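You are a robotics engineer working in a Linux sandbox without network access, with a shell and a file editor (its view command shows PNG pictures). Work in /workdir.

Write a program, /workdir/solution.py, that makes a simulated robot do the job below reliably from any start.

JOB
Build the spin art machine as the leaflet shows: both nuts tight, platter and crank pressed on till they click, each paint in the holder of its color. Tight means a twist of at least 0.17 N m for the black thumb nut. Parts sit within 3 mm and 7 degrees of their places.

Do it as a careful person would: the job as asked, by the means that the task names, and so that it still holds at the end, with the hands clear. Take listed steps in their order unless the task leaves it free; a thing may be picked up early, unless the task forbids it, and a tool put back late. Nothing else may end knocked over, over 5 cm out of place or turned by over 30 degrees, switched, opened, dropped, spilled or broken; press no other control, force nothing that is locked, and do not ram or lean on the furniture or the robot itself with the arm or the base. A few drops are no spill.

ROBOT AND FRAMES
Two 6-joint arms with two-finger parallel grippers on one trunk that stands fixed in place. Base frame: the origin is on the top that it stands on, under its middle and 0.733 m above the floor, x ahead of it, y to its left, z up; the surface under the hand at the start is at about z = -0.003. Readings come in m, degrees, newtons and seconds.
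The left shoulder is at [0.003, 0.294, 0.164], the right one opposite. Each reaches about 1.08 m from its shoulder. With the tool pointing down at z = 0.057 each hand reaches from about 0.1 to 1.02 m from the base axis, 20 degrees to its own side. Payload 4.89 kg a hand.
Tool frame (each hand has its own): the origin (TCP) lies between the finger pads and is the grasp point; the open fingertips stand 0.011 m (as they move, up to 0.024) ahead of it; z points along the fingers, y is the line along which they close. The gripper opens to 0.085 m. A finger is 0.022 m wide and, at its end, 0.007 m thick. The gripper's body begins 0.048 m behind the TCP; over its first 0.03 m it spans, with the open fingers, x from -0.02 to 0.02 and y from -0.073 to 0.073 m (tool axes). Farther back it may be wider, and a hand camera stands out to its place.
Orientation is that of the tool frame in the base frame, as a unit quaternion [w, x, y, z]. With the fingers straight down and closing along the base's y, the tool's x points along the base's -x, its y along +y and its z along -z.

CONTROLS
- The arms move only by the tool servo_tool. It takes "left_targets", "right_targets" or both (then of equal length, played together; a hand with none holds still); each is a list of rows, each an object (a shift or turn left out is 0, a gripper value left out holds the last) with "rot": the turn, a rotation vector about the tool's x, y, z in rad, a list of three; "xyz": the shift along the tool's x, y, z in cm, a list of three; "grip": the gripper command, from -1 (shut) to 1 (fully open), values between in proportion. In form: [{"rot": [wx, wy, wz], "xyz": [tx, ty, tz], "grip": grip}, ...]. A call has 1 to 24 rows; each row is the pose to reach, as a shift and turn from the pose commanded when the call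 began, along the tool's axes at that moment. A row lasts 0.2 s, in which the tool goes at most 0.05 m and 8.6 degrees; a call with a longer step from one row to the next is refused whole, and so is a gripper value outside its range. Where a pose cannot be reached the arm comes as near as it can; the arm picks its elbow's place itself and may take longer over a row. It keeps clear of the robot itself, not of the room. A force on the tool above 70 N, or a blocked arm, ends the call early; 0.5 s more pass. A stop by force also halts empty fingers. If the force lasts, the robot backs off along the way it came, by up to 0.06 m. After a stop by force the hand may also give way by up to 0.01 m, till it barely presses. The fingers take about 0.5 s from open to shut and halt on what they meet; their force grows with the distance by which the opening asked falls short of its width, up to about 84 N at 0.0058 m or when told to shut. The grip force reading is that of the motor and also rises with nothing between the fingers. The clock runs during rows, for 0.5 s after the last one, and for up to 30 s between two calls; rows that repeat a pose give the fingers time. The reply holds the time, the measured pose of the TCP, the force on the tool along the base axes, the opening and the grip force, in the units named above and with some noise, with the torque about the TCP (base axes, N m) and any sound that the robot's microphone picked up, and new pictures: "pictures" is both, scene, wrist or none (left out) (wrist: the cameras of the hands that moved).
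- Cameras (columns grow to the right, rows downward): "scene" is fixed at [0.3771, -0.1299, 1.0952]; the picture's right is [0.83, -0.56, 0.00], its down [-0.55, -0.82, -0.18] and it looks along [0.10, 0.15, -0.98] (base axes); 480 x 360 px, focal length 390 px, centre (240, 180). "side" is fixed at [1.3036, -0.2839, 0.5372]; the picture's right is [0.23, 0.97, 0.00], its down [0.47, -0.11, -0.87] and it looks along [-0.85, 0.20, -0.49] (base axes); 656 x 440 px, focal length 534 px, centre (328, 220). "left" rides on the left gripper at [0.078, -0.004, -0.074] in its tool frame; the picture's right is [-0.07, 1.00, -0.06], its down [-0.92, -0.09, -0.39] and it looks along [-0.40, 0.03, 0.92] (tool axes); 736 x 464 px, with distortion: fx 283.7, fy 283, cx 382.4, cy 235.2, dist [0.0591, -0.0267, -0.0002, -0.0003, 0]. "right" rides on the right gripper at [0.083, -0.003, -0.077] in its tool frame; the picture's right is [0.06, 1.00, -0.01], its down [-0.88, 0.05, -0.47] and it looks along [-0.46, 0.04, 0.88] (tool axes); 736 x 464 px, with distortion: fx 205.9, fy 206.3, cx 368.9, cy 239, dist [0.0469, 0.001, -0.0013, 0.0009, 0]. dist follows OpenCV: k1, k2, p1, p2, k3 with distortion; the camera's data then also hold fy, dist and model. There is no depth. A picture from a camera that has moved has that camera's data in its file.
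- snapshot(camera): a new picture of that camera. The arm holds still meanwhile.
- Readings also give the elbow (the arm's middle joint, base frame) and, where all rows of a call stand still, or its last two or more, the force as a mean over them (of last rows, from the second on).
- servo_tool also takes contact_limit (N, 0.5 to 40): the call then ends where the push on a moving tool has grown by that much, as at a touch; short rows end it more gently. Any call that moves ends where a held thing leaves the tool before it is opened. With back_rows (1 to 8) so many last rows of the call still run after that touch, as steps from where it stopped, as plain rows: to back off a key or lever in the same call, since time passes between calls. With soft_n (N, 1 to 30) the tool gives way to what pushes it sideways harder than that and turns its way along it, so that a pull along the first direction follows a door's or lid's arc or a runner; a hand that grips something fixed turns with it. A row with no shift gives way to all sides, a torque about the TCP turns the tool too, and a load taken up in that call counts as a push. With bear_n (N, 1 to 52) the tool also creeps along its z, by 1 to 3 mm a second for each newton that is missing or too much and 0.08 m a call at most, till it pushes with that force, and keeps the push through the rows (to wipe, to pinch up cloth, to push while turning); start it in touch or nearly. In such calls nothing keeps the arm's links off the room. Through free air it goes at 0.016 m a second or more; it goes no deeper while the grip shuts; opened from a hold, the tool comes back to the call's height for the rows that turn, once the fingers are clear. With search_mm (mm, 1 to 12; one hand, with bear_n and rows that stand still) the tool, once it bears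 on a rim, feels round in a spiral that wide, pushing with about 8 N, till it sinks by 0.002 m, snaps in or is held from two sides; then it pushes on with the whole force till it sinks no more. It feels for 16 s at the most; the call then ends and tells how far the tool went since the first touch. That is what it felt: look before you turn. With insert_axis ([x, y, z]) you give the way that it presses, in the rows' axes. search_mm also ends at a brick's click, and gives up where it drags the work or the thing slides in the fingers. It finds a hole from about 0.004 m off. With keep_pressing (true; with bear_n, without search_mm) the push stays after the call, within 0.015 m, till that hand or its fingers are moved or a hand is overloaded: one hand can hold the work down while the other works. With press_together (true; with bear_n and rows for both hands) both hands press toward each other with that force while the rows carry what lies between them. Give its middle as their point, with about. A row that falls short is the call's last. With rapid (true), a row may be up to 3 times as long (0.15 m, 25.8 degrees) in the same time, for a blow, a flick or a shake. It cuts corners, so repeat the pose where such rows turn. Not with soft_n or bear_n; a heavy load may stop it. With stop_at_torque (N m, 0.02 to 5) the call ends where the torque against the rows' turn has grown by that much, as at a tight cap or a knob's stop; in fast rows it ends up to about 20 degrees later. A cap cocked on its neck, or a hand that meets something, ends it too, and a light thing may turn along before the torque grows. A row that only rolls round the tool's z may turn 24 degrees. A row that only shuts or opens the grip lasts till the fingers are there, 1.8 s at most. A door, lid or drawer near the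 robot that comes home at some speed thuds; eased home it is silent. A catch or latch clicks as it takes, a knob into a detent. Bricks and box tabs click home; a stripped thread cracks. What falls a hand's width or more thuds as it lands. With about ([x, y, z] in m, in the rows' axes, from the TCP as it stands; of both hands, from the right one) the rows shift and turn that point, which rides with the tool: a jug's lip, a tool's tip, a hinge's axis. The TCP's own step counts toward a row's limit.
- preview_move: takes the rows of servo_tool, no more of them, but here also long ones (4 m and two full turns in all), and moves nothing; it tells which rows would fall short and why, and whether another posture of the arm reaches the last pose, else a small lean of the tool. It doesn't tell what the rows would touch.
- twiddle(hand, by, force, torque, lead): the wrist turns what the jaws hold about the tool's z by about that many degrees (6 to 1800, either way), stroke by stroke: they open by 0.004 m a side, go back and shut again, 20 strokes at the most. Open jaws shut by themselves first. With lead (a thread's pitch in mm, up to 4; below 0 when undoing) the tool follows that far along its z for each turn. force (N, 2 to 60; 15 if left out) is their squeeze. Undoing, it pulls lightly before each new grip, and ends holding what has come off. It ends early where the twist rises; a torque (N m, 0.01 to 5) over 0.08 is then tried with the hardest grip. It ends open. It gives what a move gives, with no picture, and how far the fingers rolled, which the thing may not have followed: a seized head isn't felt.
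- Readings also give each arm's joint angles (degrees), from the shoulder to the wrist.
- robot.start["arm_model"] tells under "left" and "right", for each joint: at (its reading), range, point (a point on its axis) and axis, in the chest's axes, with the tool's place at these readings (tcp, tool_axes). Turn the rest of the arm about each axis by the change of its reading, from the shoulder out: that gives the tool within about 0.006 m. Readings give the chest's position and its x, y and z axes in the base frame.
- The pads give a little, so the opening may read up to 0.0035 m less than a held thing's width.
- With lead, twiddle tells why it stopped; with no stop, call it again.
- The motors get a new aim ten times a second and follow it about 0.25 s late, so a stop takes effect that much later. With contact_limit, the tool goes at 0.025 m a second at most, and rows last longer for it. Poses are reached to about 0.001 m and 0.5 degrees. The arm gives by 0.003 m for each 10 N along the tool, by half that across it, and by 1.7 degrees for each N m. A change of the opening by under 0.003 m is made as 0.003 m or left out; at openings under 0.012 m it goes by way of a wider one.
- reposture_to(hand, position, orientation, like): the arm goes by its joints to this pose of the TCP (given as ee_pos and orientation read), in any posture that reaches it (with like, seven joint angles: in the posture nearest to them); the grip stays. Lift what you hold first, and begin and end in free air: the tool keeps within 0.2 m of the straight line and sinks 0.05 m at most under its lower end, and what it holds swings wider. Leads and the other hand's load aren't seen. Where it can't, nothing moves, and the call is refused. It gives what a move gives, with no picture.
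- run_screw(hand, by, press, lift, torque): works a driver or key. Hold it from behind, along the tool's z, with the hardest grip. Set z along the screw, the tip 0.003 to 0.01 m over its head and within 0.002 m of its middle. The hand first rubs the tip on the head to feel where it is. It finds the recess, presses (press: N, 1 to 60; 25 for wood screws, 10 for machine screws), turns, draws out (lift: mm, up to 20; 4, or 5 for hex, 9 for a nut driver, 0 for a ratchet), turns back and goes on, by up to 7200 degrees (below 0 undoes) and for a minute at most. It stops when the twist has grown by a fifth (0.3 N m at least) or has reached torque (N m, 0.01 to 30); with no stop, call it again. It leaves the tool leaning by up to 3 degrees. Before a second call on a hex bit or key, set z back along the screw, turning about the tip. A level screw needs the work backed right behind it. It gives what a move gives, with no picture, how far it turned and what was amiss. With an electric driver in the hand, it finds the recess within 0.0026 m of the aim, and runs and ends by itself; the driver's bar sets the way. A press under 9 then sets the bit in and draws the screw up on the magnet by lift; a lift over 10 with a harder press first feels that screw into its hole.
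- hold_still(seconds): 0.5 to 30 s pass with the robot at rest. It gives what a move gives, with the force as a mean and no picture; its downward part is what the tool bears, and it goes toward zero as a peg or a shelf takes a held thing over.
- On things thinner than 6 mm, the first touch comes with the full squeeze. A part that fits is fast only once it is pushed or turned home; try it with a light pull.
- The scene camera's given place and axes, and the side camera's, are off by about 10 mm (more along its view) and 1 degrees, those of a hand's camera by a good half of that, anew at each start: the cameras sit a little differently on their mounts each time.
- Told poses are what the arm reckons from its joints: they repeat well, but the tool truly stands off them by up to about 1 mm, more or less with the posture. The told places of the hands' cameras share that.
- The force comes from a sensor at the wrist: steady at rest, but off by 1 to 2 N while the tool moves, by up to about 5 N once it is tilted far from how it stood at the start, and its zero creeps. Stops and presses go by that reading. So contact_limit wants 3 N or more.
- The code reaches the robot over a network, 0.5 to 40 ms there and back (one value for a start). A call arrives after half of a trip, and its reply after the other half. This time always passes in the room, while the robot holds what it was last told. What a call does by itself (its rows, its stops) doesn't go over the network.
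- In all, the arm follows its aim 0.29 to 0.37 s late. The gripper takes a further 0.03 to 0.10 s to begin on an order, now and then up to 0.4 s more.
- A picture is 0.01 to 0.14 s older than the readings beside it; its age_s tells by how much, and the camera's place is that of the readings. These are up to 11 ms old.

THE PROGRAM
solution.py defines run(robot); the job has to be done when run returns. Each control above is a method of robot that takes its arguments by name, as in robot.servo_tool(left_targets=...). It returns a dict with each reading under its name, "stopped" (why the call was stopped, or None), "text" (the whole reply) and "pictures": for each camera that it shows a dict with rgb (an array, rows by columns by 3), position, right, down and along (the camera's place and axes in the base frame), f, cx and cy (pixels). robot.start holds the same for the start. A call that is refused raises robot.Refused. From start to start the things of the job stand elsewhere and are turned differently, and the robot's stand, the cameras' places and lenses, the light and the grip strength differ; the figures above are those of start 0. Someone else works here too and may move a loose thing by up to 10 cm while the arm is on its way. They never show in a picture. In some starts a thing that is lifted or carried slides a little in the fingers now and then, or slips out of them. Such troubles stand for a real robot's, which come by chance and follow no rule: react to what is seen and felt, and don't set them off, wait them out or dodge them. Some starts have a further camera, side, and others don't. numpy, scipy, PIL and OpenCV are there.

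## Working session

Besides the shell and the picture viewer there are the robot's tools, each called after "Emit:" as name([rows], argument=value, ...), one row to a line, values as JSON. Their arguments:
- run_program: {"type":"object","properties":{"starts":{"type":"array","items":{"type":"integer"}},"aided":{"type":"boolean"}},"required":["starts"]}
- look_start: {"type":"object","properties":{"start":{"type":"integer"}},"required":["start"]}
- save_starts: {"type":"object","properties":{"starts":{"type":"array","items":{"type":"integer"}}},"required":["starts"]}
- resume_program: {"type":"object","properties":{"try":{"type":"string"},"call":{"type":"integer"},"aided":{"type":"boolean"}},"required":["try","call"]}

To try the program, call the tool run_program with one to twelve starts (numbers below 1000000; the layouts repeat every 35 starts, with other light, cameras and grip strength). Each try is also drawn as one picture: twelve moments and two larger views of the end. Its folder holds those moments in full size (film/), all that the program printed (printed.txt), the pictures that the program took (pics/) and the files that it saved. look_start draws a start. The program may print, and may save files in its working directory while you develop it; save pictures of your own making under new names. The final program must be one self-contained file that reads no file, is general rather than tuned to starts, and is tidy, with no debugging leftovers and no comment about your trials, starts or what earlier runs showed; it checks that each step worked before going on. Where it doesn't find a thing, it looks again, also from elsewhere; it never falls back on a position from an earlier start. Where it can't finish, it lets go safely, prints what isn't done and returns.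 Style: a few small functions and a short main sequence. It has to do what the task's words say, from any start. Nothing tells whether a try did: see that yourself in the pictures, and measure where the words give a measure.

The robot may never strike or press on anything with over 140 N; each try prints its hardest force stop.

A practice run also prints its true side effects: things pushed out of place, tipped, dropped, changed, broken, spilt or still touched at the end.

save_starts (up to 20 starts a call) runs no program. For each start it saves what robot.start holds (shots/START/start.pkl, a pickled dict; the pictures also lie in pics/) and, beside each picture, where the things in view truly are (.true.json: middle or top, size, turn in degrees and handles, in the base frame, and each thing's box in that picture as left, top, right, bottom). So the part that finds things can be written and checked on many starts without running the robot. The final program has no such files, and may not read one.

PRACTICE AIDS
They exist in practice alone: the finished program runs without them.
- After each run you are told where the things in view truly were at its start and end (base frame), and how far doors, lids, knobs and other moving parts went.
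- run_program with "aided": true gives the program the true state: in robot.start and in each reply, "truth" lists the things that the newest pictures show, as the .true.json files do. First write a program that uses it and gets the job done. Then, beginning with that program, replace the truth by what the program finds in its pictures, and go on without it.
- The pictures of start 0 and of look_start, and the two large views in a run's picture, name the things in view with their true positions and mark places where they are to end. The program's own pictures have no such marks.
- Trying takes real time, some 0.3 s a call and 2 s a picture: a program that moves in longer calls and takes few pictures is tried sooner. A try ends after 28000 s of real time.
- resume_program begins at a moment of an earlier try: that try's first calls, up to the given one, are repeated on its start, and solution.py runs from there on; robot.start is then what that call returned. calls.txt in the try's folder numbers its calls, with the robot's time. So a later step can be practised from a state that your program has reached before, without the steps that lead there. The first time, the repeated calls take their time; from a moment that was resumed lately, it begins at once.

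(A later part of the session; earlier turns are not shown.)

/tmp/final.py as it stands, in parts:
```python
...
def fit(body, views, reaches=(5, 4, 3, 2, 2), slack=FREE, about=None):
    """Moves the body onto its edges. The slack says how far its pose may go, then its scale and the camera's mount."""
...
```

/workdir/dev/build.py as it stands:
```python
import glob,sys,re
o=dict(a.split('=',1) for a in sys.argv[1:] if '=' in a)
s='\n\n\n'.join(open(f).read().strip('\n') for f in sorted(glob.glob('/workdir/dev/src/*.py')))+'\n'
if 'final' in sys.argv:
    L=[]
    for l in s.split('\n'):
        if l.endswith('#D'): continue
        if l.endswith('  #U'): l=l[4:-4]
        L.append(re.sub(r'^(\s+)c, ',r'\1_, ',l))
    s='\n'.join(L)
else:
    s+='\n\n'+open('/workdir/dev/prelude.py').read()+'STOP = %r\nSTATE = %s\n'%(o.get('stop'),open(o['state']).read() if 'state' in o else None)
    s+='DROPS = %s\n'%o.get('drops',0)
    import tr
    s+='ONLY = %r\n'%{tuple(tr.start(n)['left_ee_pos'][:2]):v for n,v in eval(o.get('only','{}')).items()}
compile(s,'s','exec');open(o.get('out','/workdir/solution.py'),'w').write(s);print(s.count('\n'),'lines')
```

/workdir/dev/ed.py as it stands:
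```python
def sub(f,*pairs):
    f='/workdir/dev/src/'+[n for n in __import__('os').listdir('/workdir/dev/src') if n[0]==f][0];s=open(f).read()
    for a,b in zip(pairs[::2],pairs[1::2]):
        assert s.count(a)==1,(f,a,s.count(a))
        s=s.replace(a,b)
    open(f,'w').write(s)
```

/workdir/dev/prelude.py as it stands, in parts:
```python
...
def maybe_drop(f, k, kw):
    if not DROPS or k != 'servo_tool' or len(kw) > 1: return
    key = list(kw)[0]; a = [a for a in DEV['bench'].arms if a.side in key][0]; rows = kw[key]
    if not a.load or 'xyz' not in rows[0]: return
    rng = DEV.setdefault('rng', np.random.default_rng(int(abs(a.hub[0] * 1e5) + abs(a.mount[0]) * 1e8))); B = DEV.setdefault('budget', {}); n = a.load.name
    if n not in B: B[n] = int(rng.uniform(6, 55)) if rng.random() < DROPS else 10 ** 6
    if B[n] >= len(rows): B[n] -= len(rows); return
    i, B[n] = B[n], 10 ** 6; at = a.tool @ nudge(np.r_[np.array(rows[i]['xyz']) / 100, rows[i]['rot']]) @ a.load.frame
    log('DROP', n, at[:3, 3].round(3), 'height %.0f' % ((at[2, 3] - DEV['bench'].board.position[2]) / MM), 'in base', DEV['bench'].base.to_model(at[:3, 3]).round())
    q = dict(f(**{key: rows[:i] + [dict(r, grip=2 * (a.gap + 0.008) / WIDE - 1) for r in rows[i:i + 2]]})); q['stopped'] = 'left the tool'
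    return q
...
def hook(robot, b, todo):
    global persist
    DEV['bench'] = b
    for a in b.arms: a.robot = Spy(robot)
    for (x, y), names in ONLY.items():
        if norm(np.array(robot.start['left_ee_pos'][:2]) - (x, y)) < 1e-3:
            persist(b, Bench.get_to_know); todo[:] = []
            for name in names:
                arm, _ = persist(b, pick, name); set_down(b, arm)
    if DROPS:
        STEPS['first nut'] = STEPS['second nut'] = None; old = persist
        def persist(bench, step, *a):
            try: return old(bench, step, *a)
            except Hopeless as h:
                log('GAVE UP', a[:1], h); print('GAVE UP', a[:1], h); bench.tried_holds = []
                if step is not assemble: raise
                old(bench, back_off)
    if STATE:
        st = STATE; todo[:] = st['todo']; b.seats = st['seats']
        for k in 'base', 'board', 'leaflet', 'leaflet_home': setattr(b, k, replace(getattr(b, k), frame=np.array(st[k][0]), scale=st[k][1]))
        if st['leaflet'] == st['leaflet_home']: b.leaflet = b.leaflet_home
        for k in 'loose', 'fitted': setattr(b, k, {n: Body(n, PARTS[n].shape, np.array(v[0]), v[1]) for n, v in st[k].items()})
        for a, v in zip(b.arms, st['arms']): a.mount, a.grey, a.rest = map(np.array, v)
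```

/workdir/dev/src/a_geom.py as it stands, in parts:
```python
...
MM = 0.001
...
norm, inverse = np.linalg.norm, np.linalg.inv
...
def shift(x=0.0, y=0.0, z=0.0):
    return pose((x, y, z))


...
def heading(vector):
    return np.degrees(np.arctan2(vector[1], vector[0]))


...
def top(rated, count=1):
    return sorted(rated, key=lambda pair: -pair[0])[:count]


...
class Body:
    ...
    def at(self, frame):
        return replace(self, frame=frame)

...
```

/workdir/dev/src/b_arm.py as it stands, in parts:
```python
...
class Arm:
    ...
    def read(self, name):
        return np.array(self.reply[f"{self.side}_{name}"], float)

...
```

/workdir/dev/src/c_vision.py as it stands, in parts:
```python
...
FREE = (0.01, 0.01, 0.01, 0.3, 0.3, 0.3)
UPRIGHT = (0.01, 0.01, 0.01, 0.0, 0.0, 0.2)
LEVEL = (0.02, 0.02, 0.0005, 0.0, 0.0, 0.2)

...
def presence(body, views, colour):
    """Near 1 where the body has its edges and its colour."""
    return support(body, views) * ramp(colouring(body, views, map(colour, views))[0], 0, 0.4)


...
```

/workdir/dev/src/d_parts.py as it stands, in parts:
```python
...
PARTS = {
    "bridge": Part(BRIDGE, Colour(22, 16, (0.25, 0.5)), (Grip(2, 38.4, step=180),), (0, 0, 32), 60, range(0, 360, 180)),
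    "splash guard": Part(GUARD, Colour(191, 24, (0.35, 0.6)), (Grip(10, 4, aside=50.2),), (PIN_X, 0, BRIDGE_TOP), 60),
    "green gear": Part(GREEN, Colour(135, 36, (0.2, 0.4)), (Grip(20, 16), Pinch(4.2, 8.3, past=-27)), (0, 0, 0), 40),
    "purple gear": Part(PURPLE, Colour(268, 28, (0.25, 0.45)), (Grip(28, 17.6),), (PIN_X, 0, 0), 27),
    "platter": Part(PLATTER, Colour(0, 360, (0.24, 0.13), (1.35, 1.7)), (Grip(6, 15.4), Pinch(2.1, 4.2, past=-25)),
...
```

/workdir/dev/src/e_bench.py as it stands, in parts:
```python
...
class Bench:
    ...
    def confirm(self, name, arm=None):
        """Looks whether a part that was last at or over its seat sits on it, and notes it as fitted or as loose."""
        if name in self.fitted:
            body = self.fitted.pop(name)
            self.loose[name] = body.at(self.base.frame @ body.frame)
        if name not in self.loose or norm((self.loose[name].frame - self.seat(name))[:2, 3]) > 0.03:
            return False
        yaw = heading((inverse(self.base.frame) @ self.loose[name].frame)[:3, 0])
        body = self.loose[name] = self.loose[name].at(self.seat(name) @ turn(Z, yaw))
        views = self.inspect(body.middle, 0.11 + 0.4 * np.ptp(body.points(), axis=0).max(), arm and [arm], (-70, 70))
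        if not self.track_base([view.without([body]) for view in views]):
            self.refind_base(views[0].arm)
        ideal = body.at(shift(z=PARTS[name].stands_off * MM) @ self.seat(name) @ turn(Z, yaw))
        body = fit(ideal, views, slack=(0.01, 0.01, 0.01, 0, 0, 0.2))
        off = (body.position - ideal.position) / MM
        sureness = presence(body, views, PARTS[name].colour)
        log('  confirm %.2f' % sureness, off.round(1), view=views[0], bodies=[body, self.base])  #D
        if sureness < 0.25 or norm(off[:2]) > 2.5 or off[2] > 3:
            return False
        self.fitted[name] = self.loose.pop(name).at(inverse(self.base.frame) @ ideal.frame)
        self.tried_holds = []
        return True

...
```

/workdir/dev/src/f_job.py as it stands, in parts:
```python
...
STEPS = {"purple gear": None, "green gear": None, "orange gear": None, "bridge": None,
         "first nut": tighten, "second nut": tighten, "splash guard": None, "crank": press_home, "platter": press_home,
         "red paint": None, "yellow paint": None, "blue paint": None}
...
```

```bash
cd /workdir/dev; python - <<'E'
from ed import sub
sub('e','''        body = fit(ideal, views, slack=(0.01, 0.01, 0.01, 0, 0, 0.2))
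        off = (body.position - ideal.position) / MM
        sureness = presence(body, views, PARTS[name].colour)
''','''        seated, raised = (fit(ideal.at(shift(z=z) @ ideal.frame), views, slack=UPRIGHT) for z in (0, 0.008))
        sureness, body = top([(presence(seated, views, colour), seated),
                              (0.85 * presence(raised, views, colour), raised)])[0]
        off = (body.position - ideal.position) / MM
''','''        yaw = heading((inverse(self.base.frame) @ self.loose[name].frame)[:3, 0])
''','''        colour, yaw = PARTS[name].colour, heading((inverse(self.base.frame) @ self.loose[name].frame)[:3, 0])
''')
sub('c','''LEVEL = (''','''UPRIGHT = (0.01, 0.01, 0.01, 0.0, 0.0, 0.2)
LEVEL = (''')
s=open('prelude.py').read()
s=s.replace("STEPS['first nut'] = STEPS['second nut'] = None; old = persist","old = persist").replace("rng.uniform(6, 55)","rng.uniform(10, 42)")
open('prelude.py','w').write(s)
E
bash rh "[4,6]"; python build.py drops=0.9
```

```text
## 4 The spin art machine is built. 1108 s robot, 54 cpu
   crank set down crank [ 0.55 -0.288 0.019] cost 33.5 tilt 90 tooltilt 12
## 6 The spin art machine is built. 1045 s robot, 38 cpu
1726 lines
```

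Emit:
run_program(starts=[116,119,126,128,130,131,132,133,134,136,139,152], aided=true)

```text
start 116: the program crashed; ended at 506 s after 263 calls; force stops 0; side effects: none; picture: runs/019_start116/film.png
truly, at the start (base frame, m): spin art base middle [0.529, -0.008, 0.044], turned 85.0 degrees; purple gear middle [0.653, -0.421, 0.039], turned -121.0 degrees; green gear middle [0.47, -0.249, 0.025], turned 155.0 degrees; orange gear middle [0.447, -0.41, 0.039], turned 86.0 degrees; gear bridge middle [0.679, -0.021, 0.014], turned 84.0 degrees; splash guard middle [0.513, 0.247, 0.024], turned -175.0 degrees; red paint dropper middle [0.55, 0.411, 0.039], turned -164.0 degrees; yellow paint dropper middle [0.749, 0.146, 0.039], turned 113.0 degrees; blue paint dropper middle [0.476, 0.323, 0.039], turned 30.0 degrees; black thumb nut middle [0.65, -0.324, 0.017], turned 163.0 degrees; black thumb nut middle [0.753, 0.332, 0.017], turned 10.0 degrees; white platter middle [0.655, 0.429, 0.019], turned -140.0 degrees; red crank middle [0.726, -0.246, 0.012], turned -124.0 degrees; grey work board middle [0.574, -0.012, 0.003], turned 85.0 degrees; spin art leaflet middle [0.225, -0.067, 0.13], turned 76.0 degrees
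truly, at the end (base frame, m): spin art base middle [0.529, -0.008, 0.044], turned 85.0 degrees; purple gear middle [0.514, 0.048, 0.055], turned -28.0 degrees; green gear middle [0.509, -0.006, 0.041], turned -68.0 degrees; orange gear middle [0.505, -0.061, 0.055], turned 77.0 degrees; gear bridge middle [0.612, -0.019, 0.028], turned 85.0 degrees; splash guard middle [0.513, 0.247, 0.024], turned -175.0 degrees; red paint dropper middle [0.55, 0.411, 0.039], turned -164.0 degrees; yellow paint dropper middle [0.749, 0.146, 0.039], turned 113.0 degrees; blue paint dropper middle [0.476, 0.323, 0.039], turned 30.0 degrees; black thumb nut middle [0.65, -0.324, 0.017], turned 163.0 degrees; black thumb nut middle [0.753, 0.332, 0.017], turned 10.0 degrees; white platter middle [0.655, 0.429, 0.019], turned -140.0 degrees; red crank middle [0.726, -0.246, 0.012], turned -124.0 degrees; grey work board middle [0.574, -0.012, 0.003], turned 85.0 degrees; spin art leaflet middle [0.236, -0.008, 0.13], turned 74.0 degrees
Trying again: something slipped out of the right hand
Trying again: something slipped out of the left hand
Traceback (most recent call last):
  File "solution.py", line 1641, in run
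    persist(bench, assemble, left_to_do[0], STEPS[left_to_do[0]])
    ~~~~~~~^^^^^^^^^^^^^^^^^^^^^^^^^^^^^^^^^^^^^^^^^^^^^^^^^^^^^^
  File "solution.py", line 1712, in persist
    try: return old(bench, step, *a)
                ~~~^^^^^^^^^^^^^^^^^
  File "solution.py", line 1604, in persist
    return step(bench, *arguments)
  File "solution.py", line 1613, in assemble
    place(bench, name)
    ~~~~~^^^^^^^^^^^^^
  File "solution.py", line 1481, in place
    arm, ready = pick(bench, name)
                 ~~~~^^^^^^^^^^^^^
  File "solution.py", line 1337, in pick
    grasp = arm, tool, grip, pitch = plan_grasp(bench, body)
                                     ~~~~~~~~~~^^^^^^^^^^^^^
  File "solution.py", line 1251, in plan_grasp
    log('grasp', body.name, 'at', body.position.round(4), 'tilt %.0f' % tilt(body.frame), choice[0].side, 'cost %.1f' % c, 'pitch', choice[3], 'tooltilt %.0f' % tilt(choice[1] @ DOWN), 'gripz', choice[2].z, 'crowd %.1f' % choice[0].crowding(choice[1], obstacles[choice[0]], choice[2].width * body.scale + PLAY), 'leaf %.0f' % choice[0].crowding(choice[1], [bench.leaflet]))  #D
                                                                                          ~~~~~~^^^
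TypeError: 'NoneType' object is not subscriptable

start 119: the program ran to its end; ended at 2643 s after 1106 calls; force stops 0; side effects: sa purple on the floor; picture: runs/019_start119/film.png
truly, at the start (base frame, m): spin art base middle [0.491, -0.016, 0.035], turned 96.0 degrees; purple gear middle [0.569, -0.428, 0.031], turned 64.0 degrees; green gear middle [0.401, -0.345, 0.017], turned -93.0 degrees; orange gear middle [0.555, -0.357, 0.031], turned 103.0 degrees; gear bridge middle [0.64, -0.001, 0.008], turned 95.0 degrees; splash guard middle [0.422, 0.237, 0.017], turned -150.0 degrees; red paint dropper middle [0.626, 0.394, 0.031], turned -17.0 degrees; yellow paint dropper middle [0.565, 0.383, 0.031], turned -102.0 degrees; blue paint dropper middle [0.602, 0.311, 0.031], turned 42.0 degrees; black thumb nut middle [0.681, -0.292, 0.01], turned 159.0 degrees; black thumb nut middle [0.669, 0.212, 0.01], turned -175.0 degrees; white platter middle [0.422, 0.388, 0.015], turned 150.0 degrees; red crank middle [0.684, -0.362, 0.011], turned 111.0 degrees; grey work board middle [0.536, -0.012, -0.003], turned 96.0 degrees; spin art leaflet middle [0.185, -0.035, 0.124], turned 98.0 degrees
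truly, at the end (base frame, m): spin art base middle [0.491, -0.018, 0.035], turned 96.0 degrees; purple gear middle [0.497, -0.975, -0.727], turned -69.0 degrees; green gear middle [0.472, -0.02, 0.032], turned 142.0 degrees; orange gear middle [0.478, -0.07, 0.046], turned 108.0 degrees; gear bridge middle [0.472, -0.019, 0.052], turned 96.0 degrees; splash guard middle [0.469, 0.029, 0.071], turned -95.0 degrees; red paint dropper middle [0.549, -0.106, 0.046], turned 39.0 degrees; yellow paint dropper middle [0.544, -0.064, 0.046], turned -121.0 degrees; blue paint dropper middle [0.54, -0.022, 0.046], turned 78.0 degrees; black thumb nut middle [0.486, -0.147, 0.064], turned -89.0 degrees; black thumb nut middle [0.458, 0.107, 0.064], turned -77.0 degrees; white platter middle [0.468, 0.029, 0.073], turned 6.0 degrees; red crank middle [0.476, -0.056, 0.082], turned 96.0 degrees
Trying again: something slipped out of the right hand
GAVE UP ('purple gear',) the purple gear is not to be found
Trying again: something slipped out of the right hand
Trying again: the first nut has moved
Trying again: something slipped out of the right hand
Trying again: something slipped out of the left hand
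Trying again: something slipped out of the right hand
Trying again: something slipped out of the left hand
Trying again: the platter has not clicked
Trying again: the platter has not clicked
Trying again: the platter has not clicked
Trying again: the platter has not clicked
Trying again: the platter has not clicked
Trying again: the platter has not clicked
Trying again: the platter has not clicked
Trying again: the platter has not clicked
Trying again: the platter has not clicked
GAVE UP ('platter',) too many mishaps
Trying again: something slipped out of the left hand
Trying again: something slipped out of the left hand
The spin art machine is built.

start 126: the program ran to its end; ended at 1938 s after 916 calls; force stops 0; side effects: none; picture: runs/019_start126/film.png
truly, at the start (base frame, m): spin art base middle [0.487, -0.029, 0.037], turned 83.0 degrees; purple gear middle [0.594, -0.338, 0.033], turned 156.0 degrees; green gear middle [0.367, -0.338, 0.019], turned 52.0 degrees; orange gear middle [0.614, -0.45, 0.033], turned -77.0 degrees; gear bridge middle [0.636, -0.046, 0.009], turned 82.0 degrees; splash guard middle [0.465, 0.215, 0.019], turned -140.0 degrees; red paint dropper middle [0.591, 0.371, 0.033], turned -52.0 degrees; yellow paint dropper middle [0.728, 0.335, 0.033], turned -106.0 degrees; blue paint dropper middle [0.765, 0.071, 0.004], turned 84.0 degrees; black thumb nut middle [0.578, -0.219, 0.012], turned 117.0 degrees; black thumb nut middle [0.663, 0.357, 0.012], turned -96.0 degrees; white platter middle [0.487, 0.37, 0.017], turned 19.0 degrees; red crank middle [0.709, -0.141, 0.009], turned -81.0 degrees; grey work board middle [0.531, -0.034, -0.002], turned 83.0 degrees
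truly, at the end (base frame, m): spin art base middle [0.487, -0.028, 0.037], turned 83.0 degrees; purple gear middle [0.474, 0.025, 0.048], turned -146.0 degrees; green gear middle [0.468, -0.026, 0.034], turned 59.0 degrees; orange gear middle [0.462, -0.078, 0.048], turned 136.0 degrees; gear bridge middle [0.468, -0.026, 0.055], turned 83.0 degrees; splash guard middle [0.474, 0.025, 0.074], turned -127.0 degrees; red paint dropper middle [0.525, -0.128, 0.048], turned 170.0 degrees; yellow paint dropper middle [0.53, -0.085, 0.048], turned 34.0 degrees; blue paint dropper middle [0.535, -0.036, 0.054], turned 167.0 degrees; black thumb nut middle [0.453, -0.156, 0.067], turned 174.0 degrees; black thumb nut middle [0.483, 0.103, 0.067], turned 103.0 degrees; white platter middle [0.474, 0.025, 0.081], turned 37.0 degrees; red crank middle [0.464, -0.063, 0.085], turned 84.0 degrees
Trying again: something slipped out of the right hand
Trying again: the second nut has moved
Trying again: something slipped out of the left hand
Trying again: something slipped out of the right hand
Trying again: something slipped out of the left hand
Trying again: something slipped out of the left hand
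Trying again: something slipped out of the left hand
Trying again: something slipped out of the left hand
Trying again: the blue paint is not on its seat
GAVE UP ('blue paint',) the blue paint is not to be found
The spin art machine is built.

start 128: the program ran to its end; ended at 3981 s after 1401 calls; force stops 0; side effects: none; picture: runs/019_start128/film.png
truly, at the start (base frame, m): spin art base middle [0.446, 0.026, 0.035], turned -89.0 degrees; purple gear middle [0.707, 0.044, 0.031], turned 174.0 degrees; green gear middle [0.429, -0.202, 0.017], turned -149.0 degrees; orange gear middle [0.532, -0.424, 0.02], turned 15.0 degrees; gear bridge middle [0.648, 0.031, 0.007], turned 91.0 degrees; splash guard middle [0.447, 0.296, 0.017], turned -99.0 degrees; red paint dropper middle [0.605, 0.38, 0.031], turned 146.0 degrees; yellow paint dropper middle [0.704, 0.148, 0.031], turned 19.0 degrees; blue paint dropper middle [0.618, 0.305, 0.031], turned 92.0 degrees; black thumb nut middle [0.711, -0.289, 0.01], turned -158.0 degrees; black thumb nut middle [0.502, 0.483, -0.002], turned 120.0 degrees; white platter middle [0.686, 0.387, 0.015], turned 58.0 degrees; red crank middle [0.721, -0.131, 0.01], turned 125.0 degrees; grey work board middle [0.543, 0.027, -0.004], turned 92.0 degrees; spin art leaflet middle [0.193, -0.018, 0.123], turned 97.0 degrees
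truly, at the end (base frame, m): spin art base middle [0.445, 0.036, 0.035], turned -89.0 degrees; purple gear middle [0.465, -0.016, 0.046], turned 104.0 degrees; green gear middle [0.464, 0.036, 0.032], turned 170.0 degrees; orange gear middle [0.463, 0.089, 0.046], turned 18.0 degrees; gear bridge middle [0.464, 0.036, 0.053], turned -89.0 degrees; splash guard middle [0.465, -0.017, 0.072], turned 139.0 degrees; red paint dropper middle [0.605, 0.38, 0.031], turned 146.0 degrees; yellow paint dropper middle [0.704, 0.149, 0.031], turned 19.0 degrees; blue paint dropper middle [0.618, 0.305, 0.031], turned 92.0 degrees; black thumb nut middle [0.601, -0.2, 0.01], turned 28.0 degrees; black thumb nut middle [0.628, -0.009, 0.01], turned -9.0 degrees; white platter middle [0.686, 0.387, 0.015], turned 58.0 degrees; red crank middle [0.721, -0.131, 0.01], turned 125.0 degrees
Trying again: something slipped out of the right hand
Trying again: something slipped out of the right hand
Trying again: something slipped out of the right hand
Trying again: something slipped out of the left hand
GAVE UP ('bridge',) the bridge is not to be found
Trying again: the first nut does not go down on its seat
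Trying again: the first nut does not go down on its seat
Trying again: the first nut does not go down on its seat
Trying again: the first nut does not go down on its seat
Trying again: the first nut does not go down on its seat
Trying again: the first nut does not go down on its seat
Trying again: something slipped out of the right hand
Trying again: the first nut does not go down on its seat
Trying again: the first nut does not go down on its seat
Trying again: the first nut does not go down on its seat
GAVE UP ('first nut',) too many mishaps
Trying again: something slipped out of the right hand
Trying again: the second nut does not go down on its seat
Trying again: the second nut does not go down on its seat
Trying again: the second nut does not go down on its seat
Trying again: the second nut does not go down on its seat
Trying again: the second nut does not go down on its seat
Trying again: something slipped out of the right hand
Trying again: the second nut does not go down on its seat
Trying again: the second nut does not go down on its seat
Trying again: the second nut does not go down on its seat
GAVE UP ('second nut',) too many mishaps

start 130: the program ran to its end; ended at 2665 s after 1299 calls; force stops 0; side effects: sa crank on the floor; picture: runs/019_start130/film.png
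truly, at the start (base frame, m): spin art base middle [0.547, 0.069, 0.045], turned 95.0 degrees; purple gear middle [0.501, -0.201, 0.04], turned -174.0 degrees; green gear middle [0.491, 0.347, 0.026], turned 51.0 degrees; orange gear middle [0.607, -0.272, 0.04], turned 102.0 degrees; gear bridge middle [0.697, 0.082, 0.016], turned 94.0 degrees; splash guard middle [0.695, 0.487, 0.026], turned -179.0 degrees; red paint dropper middle [0.734, 0.288, 0.04], turned -83.0 degrees; yellow paint dropper middle [0.422, 0.212, 0.04], turned 174.0 degrees; blue paint dropper middle [0.602, 0.413, 0.04], turned 61.0 degrees; black thumb nut middle [0.627, -0.15, 0.019], turned 95.0 degrees; black thumb nut middle [0.491, 0.454, 0.019], turned 141.0 degrees; white platter middle [0.504, -0.274, 0.024], turned -42.0 degrees; red crank middle [0.672, -0.341, 0.019], turned -163.0 degrees; grey work board middle [0.592, 0.073, 0.005], turned 95.0 degrees; spin art leaflet middle [0.255, 0.144, 0.131], turned 87.0 degrees
truly, at the end (base frame, m): spin art base middle [0.545, 0.069, 0.045], turned 94.0 degrees; purple gear middle [0.521, 0.121, 0.056], turned -142.0 degrees; green gear middle [0.525, 0.067, 0.042], turned 170.0 degrees; orange gear middle [0.529, 0.014, 0.056], turned -74.0 degrees; gear bridge middle [0.526, 0.067, 0.063], turned 94.0 degrees; splash guard middle [0.521, 0.121, 0.083], turned 134.0 degrees; red paint dropper middle [0.604, -0.025, 0.056], turned -154.0 degrees; yellow paint dropper middle [0.6, 0.019, 0.056], turned 0.0 degrees; blue paint dropper middle [0.598, 0.054, 0.063], turned -102.0 degrees; black thumb nut middle [0.535, -0.067, 0.076], turned -158.0 degrees; black thumb nut middle [0.515, 0.203, 0.076], turned -102.0 degrees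; white platter middle [0.521, 0.121, 0.091], turned -112.0 degrees; red crank middle [0.389, -1.283, -0.723], turned 48.0 degrees
Trying again: something slipped out of the left hand
Trying again: something slipped out of the right hand
Trying again: something slipped out of the right hand
Trying again: something slipped out of the left hand
Trying again: the splash guard has slid in the fingers
Trying again: something slipped out of the right hand
GAVE UP ('crank',) the crank is not to be found
Trying again: something slipped out of the left hand
Trying again: something slipped out of the left hand
GAVE UP ('blue paint',) the blue paint is not to be found
The spin art machine is built.

start 131: the program ran to its end; ended at 1750 s after 792 calls; force stops 0; side effects: none; picture: runs/019_start131/film.png
truly, at the start (base frame, m): spin art base middle [0.495, -0.007, 0.044], turned 85.0 degrees; purple gear middle [0.603, -0.32, 0.04], turned -61.0 degrees; green gear middle [0.382, -0.275, 0.026], turned 12.0 degrees; orange gear middle [0.519, -0.431, 0.04], turned 51.0 degrees; gear bridge middle [0.644, -0.021, 0.016], turned 84.0 degrees; splash guard middle [0.469, 0.259, 0.026], turned 143.0 degrees; red paint dropper middle [0.429, 0.358, 0.04], turned 48.0 degrees; yellow paint dropper middle [0.731, 0.228, 0.04], turned -109.0 degrees; blue paint dropper middle [0.723, 0.308, 0.04], turned 73.0 degrees; black thumb nut middle [0.692, -0.172, 0.019], turned 110.0 degrees; black thumb nut middle [0.708, 0.118, 0.019], turned 23.0 degrees; white platter middle [0.619, 0.423, 0.022], turned -167.0 degrees; red crank middle [0.663, -0.391, 0.019], turned 173.0 degrees; spin art leaflet middle [0.19, -0.071, 0.132], turned 86.0 degrees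; grey work board middle [0.54, -0.011, 0.006], turned 85.0 degrees
truly, at the end (base frame, m): spin art base middle [0.495, -0.006, 0.044], turned 85.0 degrees; purple gear middle [0.481, 0.047, 0.055], turned 2.0 degrees; green gear middle [0.477, -0.004, 0.041], turned 35.0 degrees; orange gear middle [0.472, -0.055, 0.055], turned 19.0 degrees; gear bridge middle [0.477, -0.003, 0.062], turned -95.0 degrees; splash guard middle [0.481, 0.047, 0.08], turned 129.0 degrees; red paint dropper middle [0.535, -0.104, 0.055], turned -95.0 degrees; yellow paint dropper middle [0.54, -0.062, 0.055], turned -40.0 degrees; blue paint dropper middle [0.543, -0.02, 0.055], turned -31.0 degrees; black thumb nut middle [0.465, -0.132, 0.074], turned -134.0 degrees; black thumb nut middle [0.489, 0.124, 0.074], turned -20.0 degrees; white platter middle [0.481, 0.047, 0.088], turned 22.0 degrees; red crank middle [0.473, -0.04, 0.092], turned 85.0 degrees
Trying again: something slipped out of the left hand
Trying again: something slipped out of the left hand
Trying again: something slipped out of the left hand
Trying again: something slipped out of the left hand
Trying again: something slipped out of the left hand
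Trying again: the fingers missed the splash guard
Trying again: something slipped out of the right hand
Trying again: something slipped out of the left hand
Trying again: something slipped out of the left hand
Trying again: something slipped out of the left hand
Trying again: the left arm was stopped: out of reach
The spin art machine is built.

start 132: the program ran to its end; ended at 3151 s after 1401 calls; force stops 0; side effects: none; picture: runs/019_start132/film.png
truly, at the start (base frame, m): spin art base middle [0.54, -0.063, 0.039], turned 90.0 degrees; purple gear middle [0.721, -0.386, 0.035], turned 79.0 degrees; green gear middle [0.507, -0.288, 0.021], turned -28.0 degrees; orange gear middle [0.516, -0.461, 0.035], turned 5.0 degrees; gear bridge middle [0.69, -0.064, 0.011], turned 89.0 degrees; splash guard middle [0.502, 0.192, 0.02], turned 0.0 degrees; red paint dropper middle [0.633, 0.34, 0.035], turned -18.0 degrees; yellow paint dropper middle [0.471, 0.277, 0.035], turned 139.0 degrees; blue paint dropper middle [0.751, 0.085, 0.035], turned -140.0 degrees; black thumb nut middle [0.599, -0.288, 0.013], turned 90.0 degrees; black thumb nut middle [0.707, 0.141, 0.013], turned 90.0 degrees; white platter middle [0.733, 0.283, 0.018], turned 143.0 degrees; red crank middle [0.607, -0.484, 0.014], turned -24.0 degrees; grey work board middle [0.585, -0.063, 0.0], turned 90.0 degrees; spin art leaflet middle [0.249, -0.149, 0.126], turned 83.0 degrees
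truly, at the end (base frame, m): spin art base middle [0.537, -0.059, 0.039], turned 87.0 degrees; purple gear middle [0.649, -0.204, 0.018], turned -172.0 degrees; green gear middle [0.517, -0.058, 0.037], turned 135.0 degrees; orange gear middle [0.514, -0.112, 0.051], turned -1.0 degrees; gear bridge middle [0.518, -0.058, 0.058], turned 87.0 degrees; splash guard middle [0.526, 0.0, 0.077], turned -2.0 degrees; red paint dropper middle [0.583, -0.159, 0.051], turned -52.0 degrees; yellow paint dropper middle [0.585, -0.116, 0.051], turned -20.0 degrees; blue paint dropper middle [0.563, -0.089, 0.035], turned -33.0 degrees; black thumb nut middle [0.51, -0.192, 0.07], turned 99.0 degrees; black thumb nut middle [0.524, 0.076, 0.07], turned -143.0 degrees; white platter middle [0.521, -0.002, 0.079], turned 23.0 degrees; red crank middle [0.516, -0.096, 0.089], turned 85.0 degrees; grey work board middle [0.587, -0.063, 0.0], turned 90.0 degrees; spin art leaflet middle [0.284, -0.153, 0.126], turned 89.0 degrees
Trying again: something slipped out of the right hand
Trying again: something slipped out of the right hand
GAVE UP ('purple gear',) the purple gear is not to be found
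Trying again: something slipped out of the right hand
Trying again: something slipped out of the left hand
Trying again: the first nut has moved
Trying again: something slipped out of the right hand
Trying again: something slipped out of the right hand
Trying again: something slipped out of the left hand
Trying again: the platter has not clicked
Trying again: the platter has not clicked
Trying again: the platter has not clicked
Trying again: the platter has not clicked
Trying again: the platter has not clicked
Trying again: the platter has not clicked
Trying again: the platter has not clicked
Trying again: the platter has not clicked
Trying again: the platter has not clicked
GAVE UP ('platter',) too many mishaps
Trying again: something slipped out of the left hand
Trying again: something slipped out of the left hand
Trying again: the fingers met something on their way to the blue paint
Trying again: the blue paint has moved
Trying again: the blue paint has moved
Trying again: the blue paint has moved
Trying again: the blue paint has moved
Trying again: the blue paint has moved
Trying again: the blue paint has moved
Trying again: the blue paint has moved

start 133: the program ran to its end; ended at 1446 s after 614 calls; force stops 0; side effects: none; picture: runs/019_start133/film.png
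truly, at the start (base frame, m): spin art base middle [0.525, -0.046, 0.043], turned 85.0 degrees; purple gear middle [0.625, -0.445, 0.039], turned -102.0 degrees; green gear middle [0.411, -0.315, 0.025], turned 38.0 degrees; orange gear middle [0.412, -0.424, 0.039], turned -68.0 degrees; gear bridge middle [0.675, -0.06, 0.015], turned 84.0 degrees; splash guard middle [0.534, 0.187, 0.025], turned -67.0 degrees; red paint dropper middle [0.562, 0.282, 0.039], turned 97.0 degrees; yellow paint dropper middle [0.577, 0.321, 0.039], turned -68.0 degrees; blue paint dropper middle [0.792, 0.096, 0.01], turned -94.0 degrees; black thumb nut middle [0.639, -0.351, 0.018], turned 49.0 degrees; black thumb nut middle [0.461, 0.327, 0.018], turned -96.0 degrees; white platter middle [0.669, 0.369, 0.023], turned 25.0 degrees; red crank middle [0.722, -0.359, 0.014], turned 31.0 degrees; grey work board middle [0.57, -0.05, 0.005], turned 85.0 degrees; spin art leaflet middle [0.262, 0.03, 0.131], turned 87.0 degrees
truly, at the end (base frame, m): spin art base middle [0.526, -0.046, 0.043], turned 85.0 degrees; purple gear middle [0.512, 0.007, 0.054], turned -116.0 degrees; green gear middle [0.508, -0.044, 0.04], turned -58.0 degrees; orange gear middle [0.503, -0.096, 0.054], turned -40.0 degrees; gear bridge middle [0.508, -0.044, 0.061], turned 85.0 degrees; splash guard middle [0.512, 0.007, 0.08], turned -69.0 degrees; red paint dropper middle [0.567, -0.144, 0.054], turned 157.0 degrees; yellow paint dropper middle [0.57, -0.102, 0.054], turned -152.0 degrees; blue paint dropper middle [0.574, -0.06, 0.054], turned -82.0 degrees; black thumb nut middle [0.496, -0.174, 0.073], turned 129.0 degrees; black thumb nut middle [0.519, 0.085, 0.073], turned -175.0 degrees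; white platter middle [0.512, 0.007, 0.087], turned 15.0 degrees; red crank middle [0.504, -0.081, 0.091], turned 84.0 degrees
Trying again: something slipped out of the right hand
Trying again: something slipped out of the right hand
Trying again: something slipped out of the right hand
Trying again: something slipped out of the right hand
Trying again: something slipped out of the left hand
Trying again: something slipped out of the right hand
Trying again: something slipped out of the left hand
Trying again: something slipped out of the left hand
Trying again: something slipped out of the left hand
The spin art machine is built.

start 134: the program ran to its end; ended at 1615 s after 681 calls; force stops 0; side effects: none; picture: runs/019_start134/film.png
truly, at the start (base frame, m): spin art base middle [0.516, -0.001, 0.041], turned 86.0 degrees; purple gear middle [0.441, -0.324, 0.037], turned -136.0 degrees; green gear middle [0.49, 0.349, 0.022], turned -148.0 degrees; orange gear middle [0.523, -0.347, 0.037], turned 93.0 degrees; gear bridge middle [0.666, -0.011, 0.012], turned 85.0 degrees; splash guard middle [0.478, 0.241, 0.022], turned -51.0 degrees; red paint dropper middle [0.744, 0.31, 0.037], turned 153.0 degrees; yellow paint dropper middle [0.692, 0.369, 0.037], turned -73.0 degrees; blue paint dropper middle [0.644, 0.387, 0.037], turned -114.0 degrees; black thumb nut middle [0.721, 0.007, 0.015], turned 82.0 degrees; black thumb nut middle [0.739, 0.138, 0.015], turned 77.0 degrees; white platter middle [0.377, -0.207, 0.02], turned -113.0 degrees; red crank middle [0.685, -0.375, 0.016], turned 63.0 degrees; grey work board middle [0.561, -0.004, 0.001], turned 86.0 degrees
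truly, at the end (base frame, m): spin art base middle [0.516, 0.001, 0.041], turned 86.0 degrees; purple gear middle [0.5, 0.056, 0.052], turned -119.0 degrees; green gear middle [0.497, 0.002, 0.038], turned -180.0 degrees; orange gear middle [0.493, -0.051, 0.052], turned -87.0 degrees; gear bridge middle [0.497, 0.002, 0.059], turned -94.0 degrees; splash guard middle [0.5, 0.055, 0.079], turned -42.0 degrees; red paint dropper middle [0.56, -0.099, 0.052], turned 119.0 degrees; yellow paint dropper middle [0.563, -0.056, 0.052], turned -103.0 degrees; blue paint dropper middle [0.567, -0.012, 0.052], turned -27.0 degrees; black thumb nut middle [0.488, -0.131, 0.072], turned -142.0 degrees; black thumb nut middle [0.505, 0.136, 0.072], turned -133.0 degrees; white platter middle [0.5, 0.056, 0.086], turned -178.0 degrees; red crank middle [0.494, -0.035, 0.09], turned 87.0 degrees
Trying again: something slipped out of the right hand
Trying again: something slipped out of the left hand
Trying again: something slipped out of the right hand
Trying again: something slipped out of the left hand
Trying again: something slipped out of the right hand
Trying again: something slipped out of the right hand
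Trying again: something slipped out of the left hand
The spin art machine is built.

start 136: the program ran to its end; ended at 2210 s after 1101 calls; force stops 0; side effects: none; picture: runs/019_start136/film.png
truly, at the start (base frame, m): spin art base middle [0.51, 0.036, 0.04], turned 94.0 degrees; purple gear middle [0.733, -0.257, 0.035], turned 93.0 degrees; green gear middle [0.474, -0.242, 0.022], turned 130.0 degrees; orange gear middle [0.637, -0.378, 0.035], turned 177.0 degrees; gear bridge middle [0.66, 0.047, 0.012], turned 93.0 degrees; splash guard middle [0.455, 0.263, 0.022], turned 155.0 degrees; red paint dropper middle [0.394, 0.179, 0.035], turned -48.0 degrees; yellow paint dropper middle [0.656, 0.434, 0.035], turned 148.0 degrees; blue paint dropper middle [0.706, 0.243, 0.035], turned -98.0 degrees; black thumb nut middle [0.587, -0.184, 0.015], turned 94.0 degrees; black thumb nut middle [0.358, 0.232, 0.006], turned -63.0 degrees; white platter middle [0.5, 0.423, 0.02], turned -84.0 degrees; red crank middle [0.705, -0.219, 0.016], turned -176.0 degrees; grey work board middle [0.555, 0.039, 0.002], turned 94.0 degrees; spin art leaflet middle [0.231, -0.058, 0.128], turned 101.0 degrees
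truly, at the end (base frame, m): spin art base middle [0.532, 0.031, 0.04], turned 83.0 degrees; purple gear middle [0.52, 0.084, 0.05], turned -49.0 degrees; green gear middle [0.514, 0.033, 0.037], turned -159.0 degrees; orange gear middle [0.508, -0.016, 0.05], turned 108.0 degrees; gear bridge middle [0.593, 0.103, 0.027], turned -16.0 degrees; splash guard middle [0.52, 0.087, 0.055], turned 134.0 degrees; red paint dropper middle [0.569, -0.066, 0.05], turned 123.0 degrees; yellow paint dropper middle [0.574, -0.025, 0.05], turned 124.0 degrees; blue paint dropper middle [0.578, 0.016, 0.05], turned -15.0 degrees; black thumb nut middle [0.499, -0.092, 0.069], turned -22.0 degrees; black thumb nut middle [0.529, 0.159, 0.075], turned 65.0 degrees; white platter middle [0.52, 0.084, 0.083], turned -16.0 degrees; red crank middle [0.509, -0.002, 0.086], turned 84.0 degrees
Trying again: something slipped out of the right hand
Trying again: something slipped out of the right hand
Trying again: something slipped out of the left hand
GAVE UP ('bridge',) the bridge is not to be found
Trying again: the second nut is not on its seat
Trying again: the fingers met something on their way to the second nut
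Trying again: the second nut has slid in the fingers
Trying again: the holding hand finds no bridge
Trying again: the holding hand finds no bridge
Trying again: the holding hand finds no bridge
Trying again: the holding hand finds no bridge
Trying again: the holding hand finds no bridge
Trying again: the holding hand finds no bridge
Trying again: the holding hand finds no bridge
GAVE UP ('second nut',) too many mishaps
Trying again: something slipped out of the left hand
Trying again: something slipped out of the right hand
Trying again: something slipped out of the left hand
Trying again: something slipped out of the left hand
The spin art machine is built.

start 139: the program ran to its end; ended at 3055 s after 1401 calls; force stops 0; side effects: none; picture: runs/019_start139/film.png
truly, at the start (base frame, m): spin art base middle [0.491, -0.008, 0.037], turned 89.0 degrees; purple gear middle [0.645, -0.32, 0.032], turned 75.0 degrees; green gear middle [0.405, -0.35, 0.019], turned 127.0 degrees; orange gear middle [0.5, -0.455, 0.021], turned -130.0 degrees; gear bridge middle [0.641, -0.01, 0.009], turned 88.0 degrees; splash guard middle [0.452, 0.231, 0.019], turned 37.0 degrees; red paint dropper middle [0.412, 0.369, 0.032], turned 11.0 degrees; yellow paint dropper middle [0.644, 0.306, 0.032], turned -142.0 degrees; blue paint dropper middle [0.396, 0.086, 0.032], turned 94.0 degrees; black thumb nut middle [0.632, -0.377, 0.012], turned -135.0 degrees; black thumb nut middle [0.723, 0.362, 0.002], turned -105.0 degrees; white platter middle [0.582, 0.448, 0.012], turned -122.0 degrees; red crank middle [0.4, -0.262, 0.012], turned -180.0 degrees; grey work board middle [0.536, -0.008, -0.001], turned 89.0 degrees; spin art leaflet middle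 [0.191, -0.055, 0.125], turned 96.0 degrees
truly, at the end (base frame, m): spin art base middle [0.488, -0.009, 0.037], turned 89.0 degrees; purple gear middle [0.47, 0.042, 0.047], turned -39.0 degrees; green gear middle [0.469, -0.009, 0.034], turned 136.0 degrees; orange gear middle [0.468, -0.06, 0.047], turned 155.0 degrees; gear bridge middle [0.469, -0.009, 0.054], turned -91.0 degrees; splash guard middle [0.452, 0.231, 0.018], turned 37.0 degrees; red paint dropper middle [0.413, 0.369, 0.032], turned 11.0 degrees; yellow paint dropper middle [0.644, 0.306, 0.032], turned -142.0 degrees; blue paint dropper middle [0.396, 0.086, 0.032], turned 94.0 degrees; black thumb nut middle [0.466, -0.137, 0.066], turned 179.0 degrees; black thumb nut middle [0.469, 0.154, 0.016], turned 180.0 degrees; white platter middle [0.582, 0.448, 0.012], turned -122.0 degrees; red crank middle [0.4, -0.261, 0.012], turned -179.0 degrees; grey work board middle [0.536, -0.009, -0.001], turned 89.0 degrees; spin art leaflet middle [0.216, -0.054, 0.125], turned 103.0 degrees; cream work board middle [0.273, -0.009, -0.201], turned 87.0 degrees
Trying again: something slipped out of the right hand
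Trying again: something slipped out of the right hand
Trying again: something slipped out of the right hand
Trying again: something slipped out of the right hand
Trying again: something slipped out of the left hand
Trying again: the second nut has moved
Trying again: the second nut has moved
Trying again: the second nut has moved
Trying again: the second nut has moved
Trying again: the second nut has moved
Trying again: the second nut has moved

start 152: the program ran to its end; ended at 2322 s after 1096 calls; force stops 0; side effects: none; picture: runs/019_start152/film.png
truly, at the start (base frame, m): spin art base middle [0.528, 0.033, 0.036], turned 93.0 degrees; purple gear middle [0.525, -0.358, 0.032], turned -96.0 degrees; green gear middle [0.742, -0.285, 0.017], turned 126.0 degrees; orange gear middle [0.427, -0.199, 0.032], turned 99.0 degrees; gear bridge middle [0.678, 0.04, 0.007], turned 92.0 degrees; splash guard middle [0.475, 0.266, 0.017], turned 127.0 degrees; red paint dropper middle [0.745, 0.236, 0.02], turned -39.0 degrees; yellow paint dropper middle [0.533, 0.476, 0.02], turned 152.0 degrees; blue paint dropper middle [0.656, 0.372, 0.032], turned -21.0 degrees; black thumb nut middle [0.487, -0.299, 0.01], turned -23.0 degrees; black thumb nut middle [0.763, 0.157, 0.002], turned 90.0 degrees; white platter middle [0.465, 0.387, 0.015], turned -139.0 degrees; red crank middle [0.701, -0.358, 0.011], turned -148.0 degrees; grey work board middle [0.573, 0.035, -0.004], turned 93.0 degrees; spin art leaflet middle [0.226, 0.016, 0.123], turned 85.0 degrees
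truly, at the end (base frame, m): spin art base middle [0.528, 0.032, 0.036], turned 93.0 degrees; purple gear middle [0.506, 0.085, 0.047], turned 114.0 degrees; green gear middle [0.509, 0.031, 0.033], turned 128.0 degrees; orange gear middle [0.512, -0.023, 0.047], turned -73.0 degrees; gear bridge middle [0.509, 0.03, 0.054], turned 93.0 degrees; splash guard middle [0.506, 0.085, 0.074], turned 117.0 degrees; red paint dropper middle [0.585, -0.063, 0.047], turned -150.0 degrees; yellow paint dropper middle [0.555, -0.053, 0.032], turned -34.0 degrees; blue paint dropper middle [0.581, 0.025, 0.047], turned 87.0 degrees; black thumb nut middle [0.517, -0.103, 0.067], turned -46.0 degrees; black thumb nut middle [0.501, 0.165, 0.067], turned -124.0 degrees; white platter middle [0.506, 0.085, 0.082], turned -61.0 degrees; red crank middle [0.511, -0.007, 0.086], turned 94.0 degrees
Trying again: something slipped out of the right hand
Trying again: something slipped out of the right hand
Trying again: something slipped out of the right hand
Trying again: something slipped out of the left hand
Trying again: something slipped out of the right hand
Trying again: something slipped out of the right hand
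Trying again: something slipped out of the left hand
Trying again: something slipped out of the left hand
Trying again: something slipped out of the right hand
Trying again: something slipped out of the right hand
Trying again: something slipped out of the left hand
Trying again: something slipped out of the right hand
Trying again: something slipped out of the left hand
Trying again: the fingers met something on their way to the yellow paint
Trying again: the fingers met something on their way to the yellow paint
Trying again: the fingers met something on their way to the yellow paint
Trying again: the fingers met something on their way to the yellow paint
Trying again: the fingers met something on their way to the yellow paint
Trying again: the fingers met something on their way to the yellow paint
Trying again: the fingers met something on their way to the yellow paint
Trying again: the fingers met something on their way to the yellow paint
Trying again: the fingers met something on their way to the yellow paint
GAVE UP ('yellow paint',) too many mishaps
Trying again: something slipped out of the left hand
Trying again: something slipped out of the left hand
The spin art machine is built.
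```

```bash
cd /workdir/runs; f(){ awk "/DROP $2/{p=1} p" 019_start$1/log.txt | grep -v "   up \|inspect" | grep -v "  T " | cut -c1-140 | head -$3; awk "/DROP $2/{p=1} p" 019_start$1/log.txt | grep " T .*$4" | head -3; echo; }; f 119 purple 5 purple; f 130 crank 4 crank; f 132 purple 32 purple; f 128 bridge 16 base
```

```text
 106  192 DROP purple gear [ 0.561 -0.383  0.082] height 79 in base [-399.  -55.   69.]
 107  193     heard thud
 107  193 TROUBLE something slipped out of the right hand
 108  194     heard thud, thud
 144  243   seek bridge [ 0.556 -0.358] 0.02 (array([ 0.4142, -0.5183, -0.0037]), 11)
 107  193         T purple gear (0.544, -0.527, -0.043) 74 -51.0
 108  194         T purple gear (0.491, -0.966, -0.727) 102 -63.0
 109  196         T purple gear (0.497, -0.975, -0.727) 102 -69.0

 474 1216 DROP crank [ 0.478 -0.361  0.519] height 508 in base [-432.   79.  499.]
 475 1218     heard thud
 475 1218 TROUBLE something slipped out of the right hand
 476 1219     heard thud
 475 1218         T red crank (0.391, -0.751, -0.531) 84 -17.0
 476 1219         T red crank (0.389, -1.282, -0.722) 91 49.0
 477 1221         T red crank (0.389, -1.283, -0.723) 90 48.0

 133  258 DROP purple gear [ 0.572 -0.093  0.108] height 102 in base [-30. -53.  89.]
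 134  261 TROUBLE something slipped out of the right hand
 143  273   seek purple gear [ 0.536 -0.102] 0.47 (array([ 0.5388, -0.0876,  0.0377]), 101)
 143  273   seek purple gear [ 0.524 -0.014] 0.47 (array([ 0.5388, -0.0876,  0.0377]), 101)
 150  296   seek purple gear [ 0.536 -0.102] 0.50 (array([ 0.5385, -0.0876,  0.0367]), 102)
 150  296   seek purple gear [ 0.52  -0.014] 0.50 (array([ 0.5385, -0.0876,  0.0367]), 102)
 150  296 grasp purple gear at [ 0.5409 -0.1128  0.0382] tilt 102 right cost 26.7 pitch 75 tooltilt 27 gripz 28 crowd 0.0 leaf 0
 153  319   before grasp 0.43 [ 0.8 -1.2  0. ] [o004]
 154  322   short by 0.0 None
 155  323   gap 18.0 of 17.2 96.8 [-3.4  0.1  2.4]
 156  325 set down purple gear [0.605 0.173 0.009] cost 7.5 tilt 13 tooltilt 62
 158  334     heard thud
 158  334 TROUBLE something slipped out of the right hand
 167  345   seek purple gear [ 0.628 -0.194] 0.37 (array([ 0.6264, -0.2057,  0.0225]), 104)
 174  358   seek purple gear [ 0.624 -0.194] 0.33 (array([ 0.6262, -0.2054,  0.0211]), 102)
 202  403   seek bridge [ 0.512 -0.458] 0.04 (array([ 0.4638, -0.5599, -0.0054]), 14)
 202  403   seek bridge [0.688 0.046] 0.80 (array([ 0.6897, -0.0642,  0.0102]), 2)
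 202  403   seek splash guard [0.488 0.206] 0.89 (array([0.5022, 0.1914, 0.0208]), 0)
 202  403   seek green gear [ 0.508 -0.286] 0.60 (array([ 0.5053, -0.2869,  0.0201]), 0)
 202  403   seek purple gear [0.408 0.45 ] 0.26 (array([0.4082, 0.4612, 0.0046]), 88)
 202  403   seek purple gear [0.492 0.426] 0.26 (array([0.4082, 0.4612, 0.0046]), 88)
 202  403   seek purple gear [0.52  0.494] 0.26 (array([0.4082, 0.4612, 0.0046]), 88)
 202  403   seek purple gear [ 0.524 -0.01 ] 0.26 (array([0.4082, 0.4612, 0.0046]), 88)
 202  403   seek platter [0.736 0.27 ] 0.80 (array([0.733 , 0.2828, 0.0176]), 0)
 202  403   seek crank [0.632 0.338] 0.19 (array([0.627 , 0.3501, 0.0224]), 8)
 202  403   seek crank [ 0.62  -0.486] 0.44 (array([ 0.61 , -0.474,  0.023]), 8)
 202  403   seek crank [ 0.596 -0.466] 0.44 (array([ 0.61 , -0.474,  0.023]), 8)
 202  403   seek crank [ 0.904 -0.566] 0.44 (array([ 0.61 , -0.474,  0.023]), 8)
 202  403   seek crank [ 0.92  -0.418] 0.44 (array([ 0.61 , -0.474,  0.023]), 8)
 202  403   seek orange gear [ 0.512 -0.458] 0.57 (array([ 0.5155, -0.4601,  0.0343]), 0)
 202  403   seek red paint [0.632 0.338] 0.68 (array([0.6334, 0.3401, 0.0348]), 0)
 202  403   seek yellow paint [0.472 0.278] 0.70 (array([0.4712, 0.2765, 0.0347]), 0)
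 134  261         T purple gear (0.534, -0.085, 0.034) 102 10.0
 155  323         T purple gear (0.534, -0.085, 0.035) 102 9.0
 156  325         T purple gear (0.534, -0.085, 0.064) 102 10.0

 271  480 DROP bridge [0.466 0.028 0.098] height 96 in base [ 0.  0. 84.]
 272  482 TROUBLE something slipped out of the left hand
 279  490   base moved [-1.9  0.1  0.4] 0.02 deg sup 0.60 [o028]
 279  490   confirm 0.24 [2.6 0.3 3.2] [o029]
 286  498   seek bridge [0.46 0.09] 0.15 (array([ 0.4753, -0.0292, -0.006 ]), 25)
 286  498   seek bridge [ 0.468 -0.082] 0.15 (array([ 0.4753, -0.0292, -0.006 ]), 25)
 316  541   seek bridge [0.46 0.09] 0.14 (array([ 0.4683, -0.0171,  0.0007]), 18)
 316  541   seek bridge [ 0.46  -0.062] 0.14 (array([ 0.4683, -0.0171,  0.0007]), 18)
 316  541   seek bridge [ 0.408 -0.494] 0.20 (array([ 0.2315, -0.6188, -0.0099]), 11)
 316  541   seek bridge [0.764 0.394] 0.20 (array([ 0.2315, -0.6188, -0.0099]), 11)
 316  541   seek bridge [0.76  0.442] 0.20 (array([ 0.2315, -0.6188, -0.0099]), 11)
 316  541   seek bridge [ 0.84 -0.35] 0.20 (array([ 0.2315, -0.6188, -0.0099]), 11)
 316  541   seek bridge [ 0.9   -0.202] 0.20 (array([ 0.2315, -0.6188, -0.0099]), 11)
 316  541   seek splash guard [0.432 0.314] 0.72 (array([0.4463, 0.296 , 0.0169]), 0)
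 316  541   seek platter [0.692 0.378] 0.75 (array([0.6845, 0.3869, 0.0145]), 0)
 316  541   seek crank [ 0.708 -0.118] 0.57 (array([ 0.7123, -0.1306,  0.0123]), 93)
 589 1170         T spin art base (0.447, 0.026, 0.035) 0 -89.0
 965 2545         T spin art base (0.447, 0.027, 0.035) 0 -89.0
1008 2627         T spin art base (0.445, 0.034, 0.035) 0 -89.0
```

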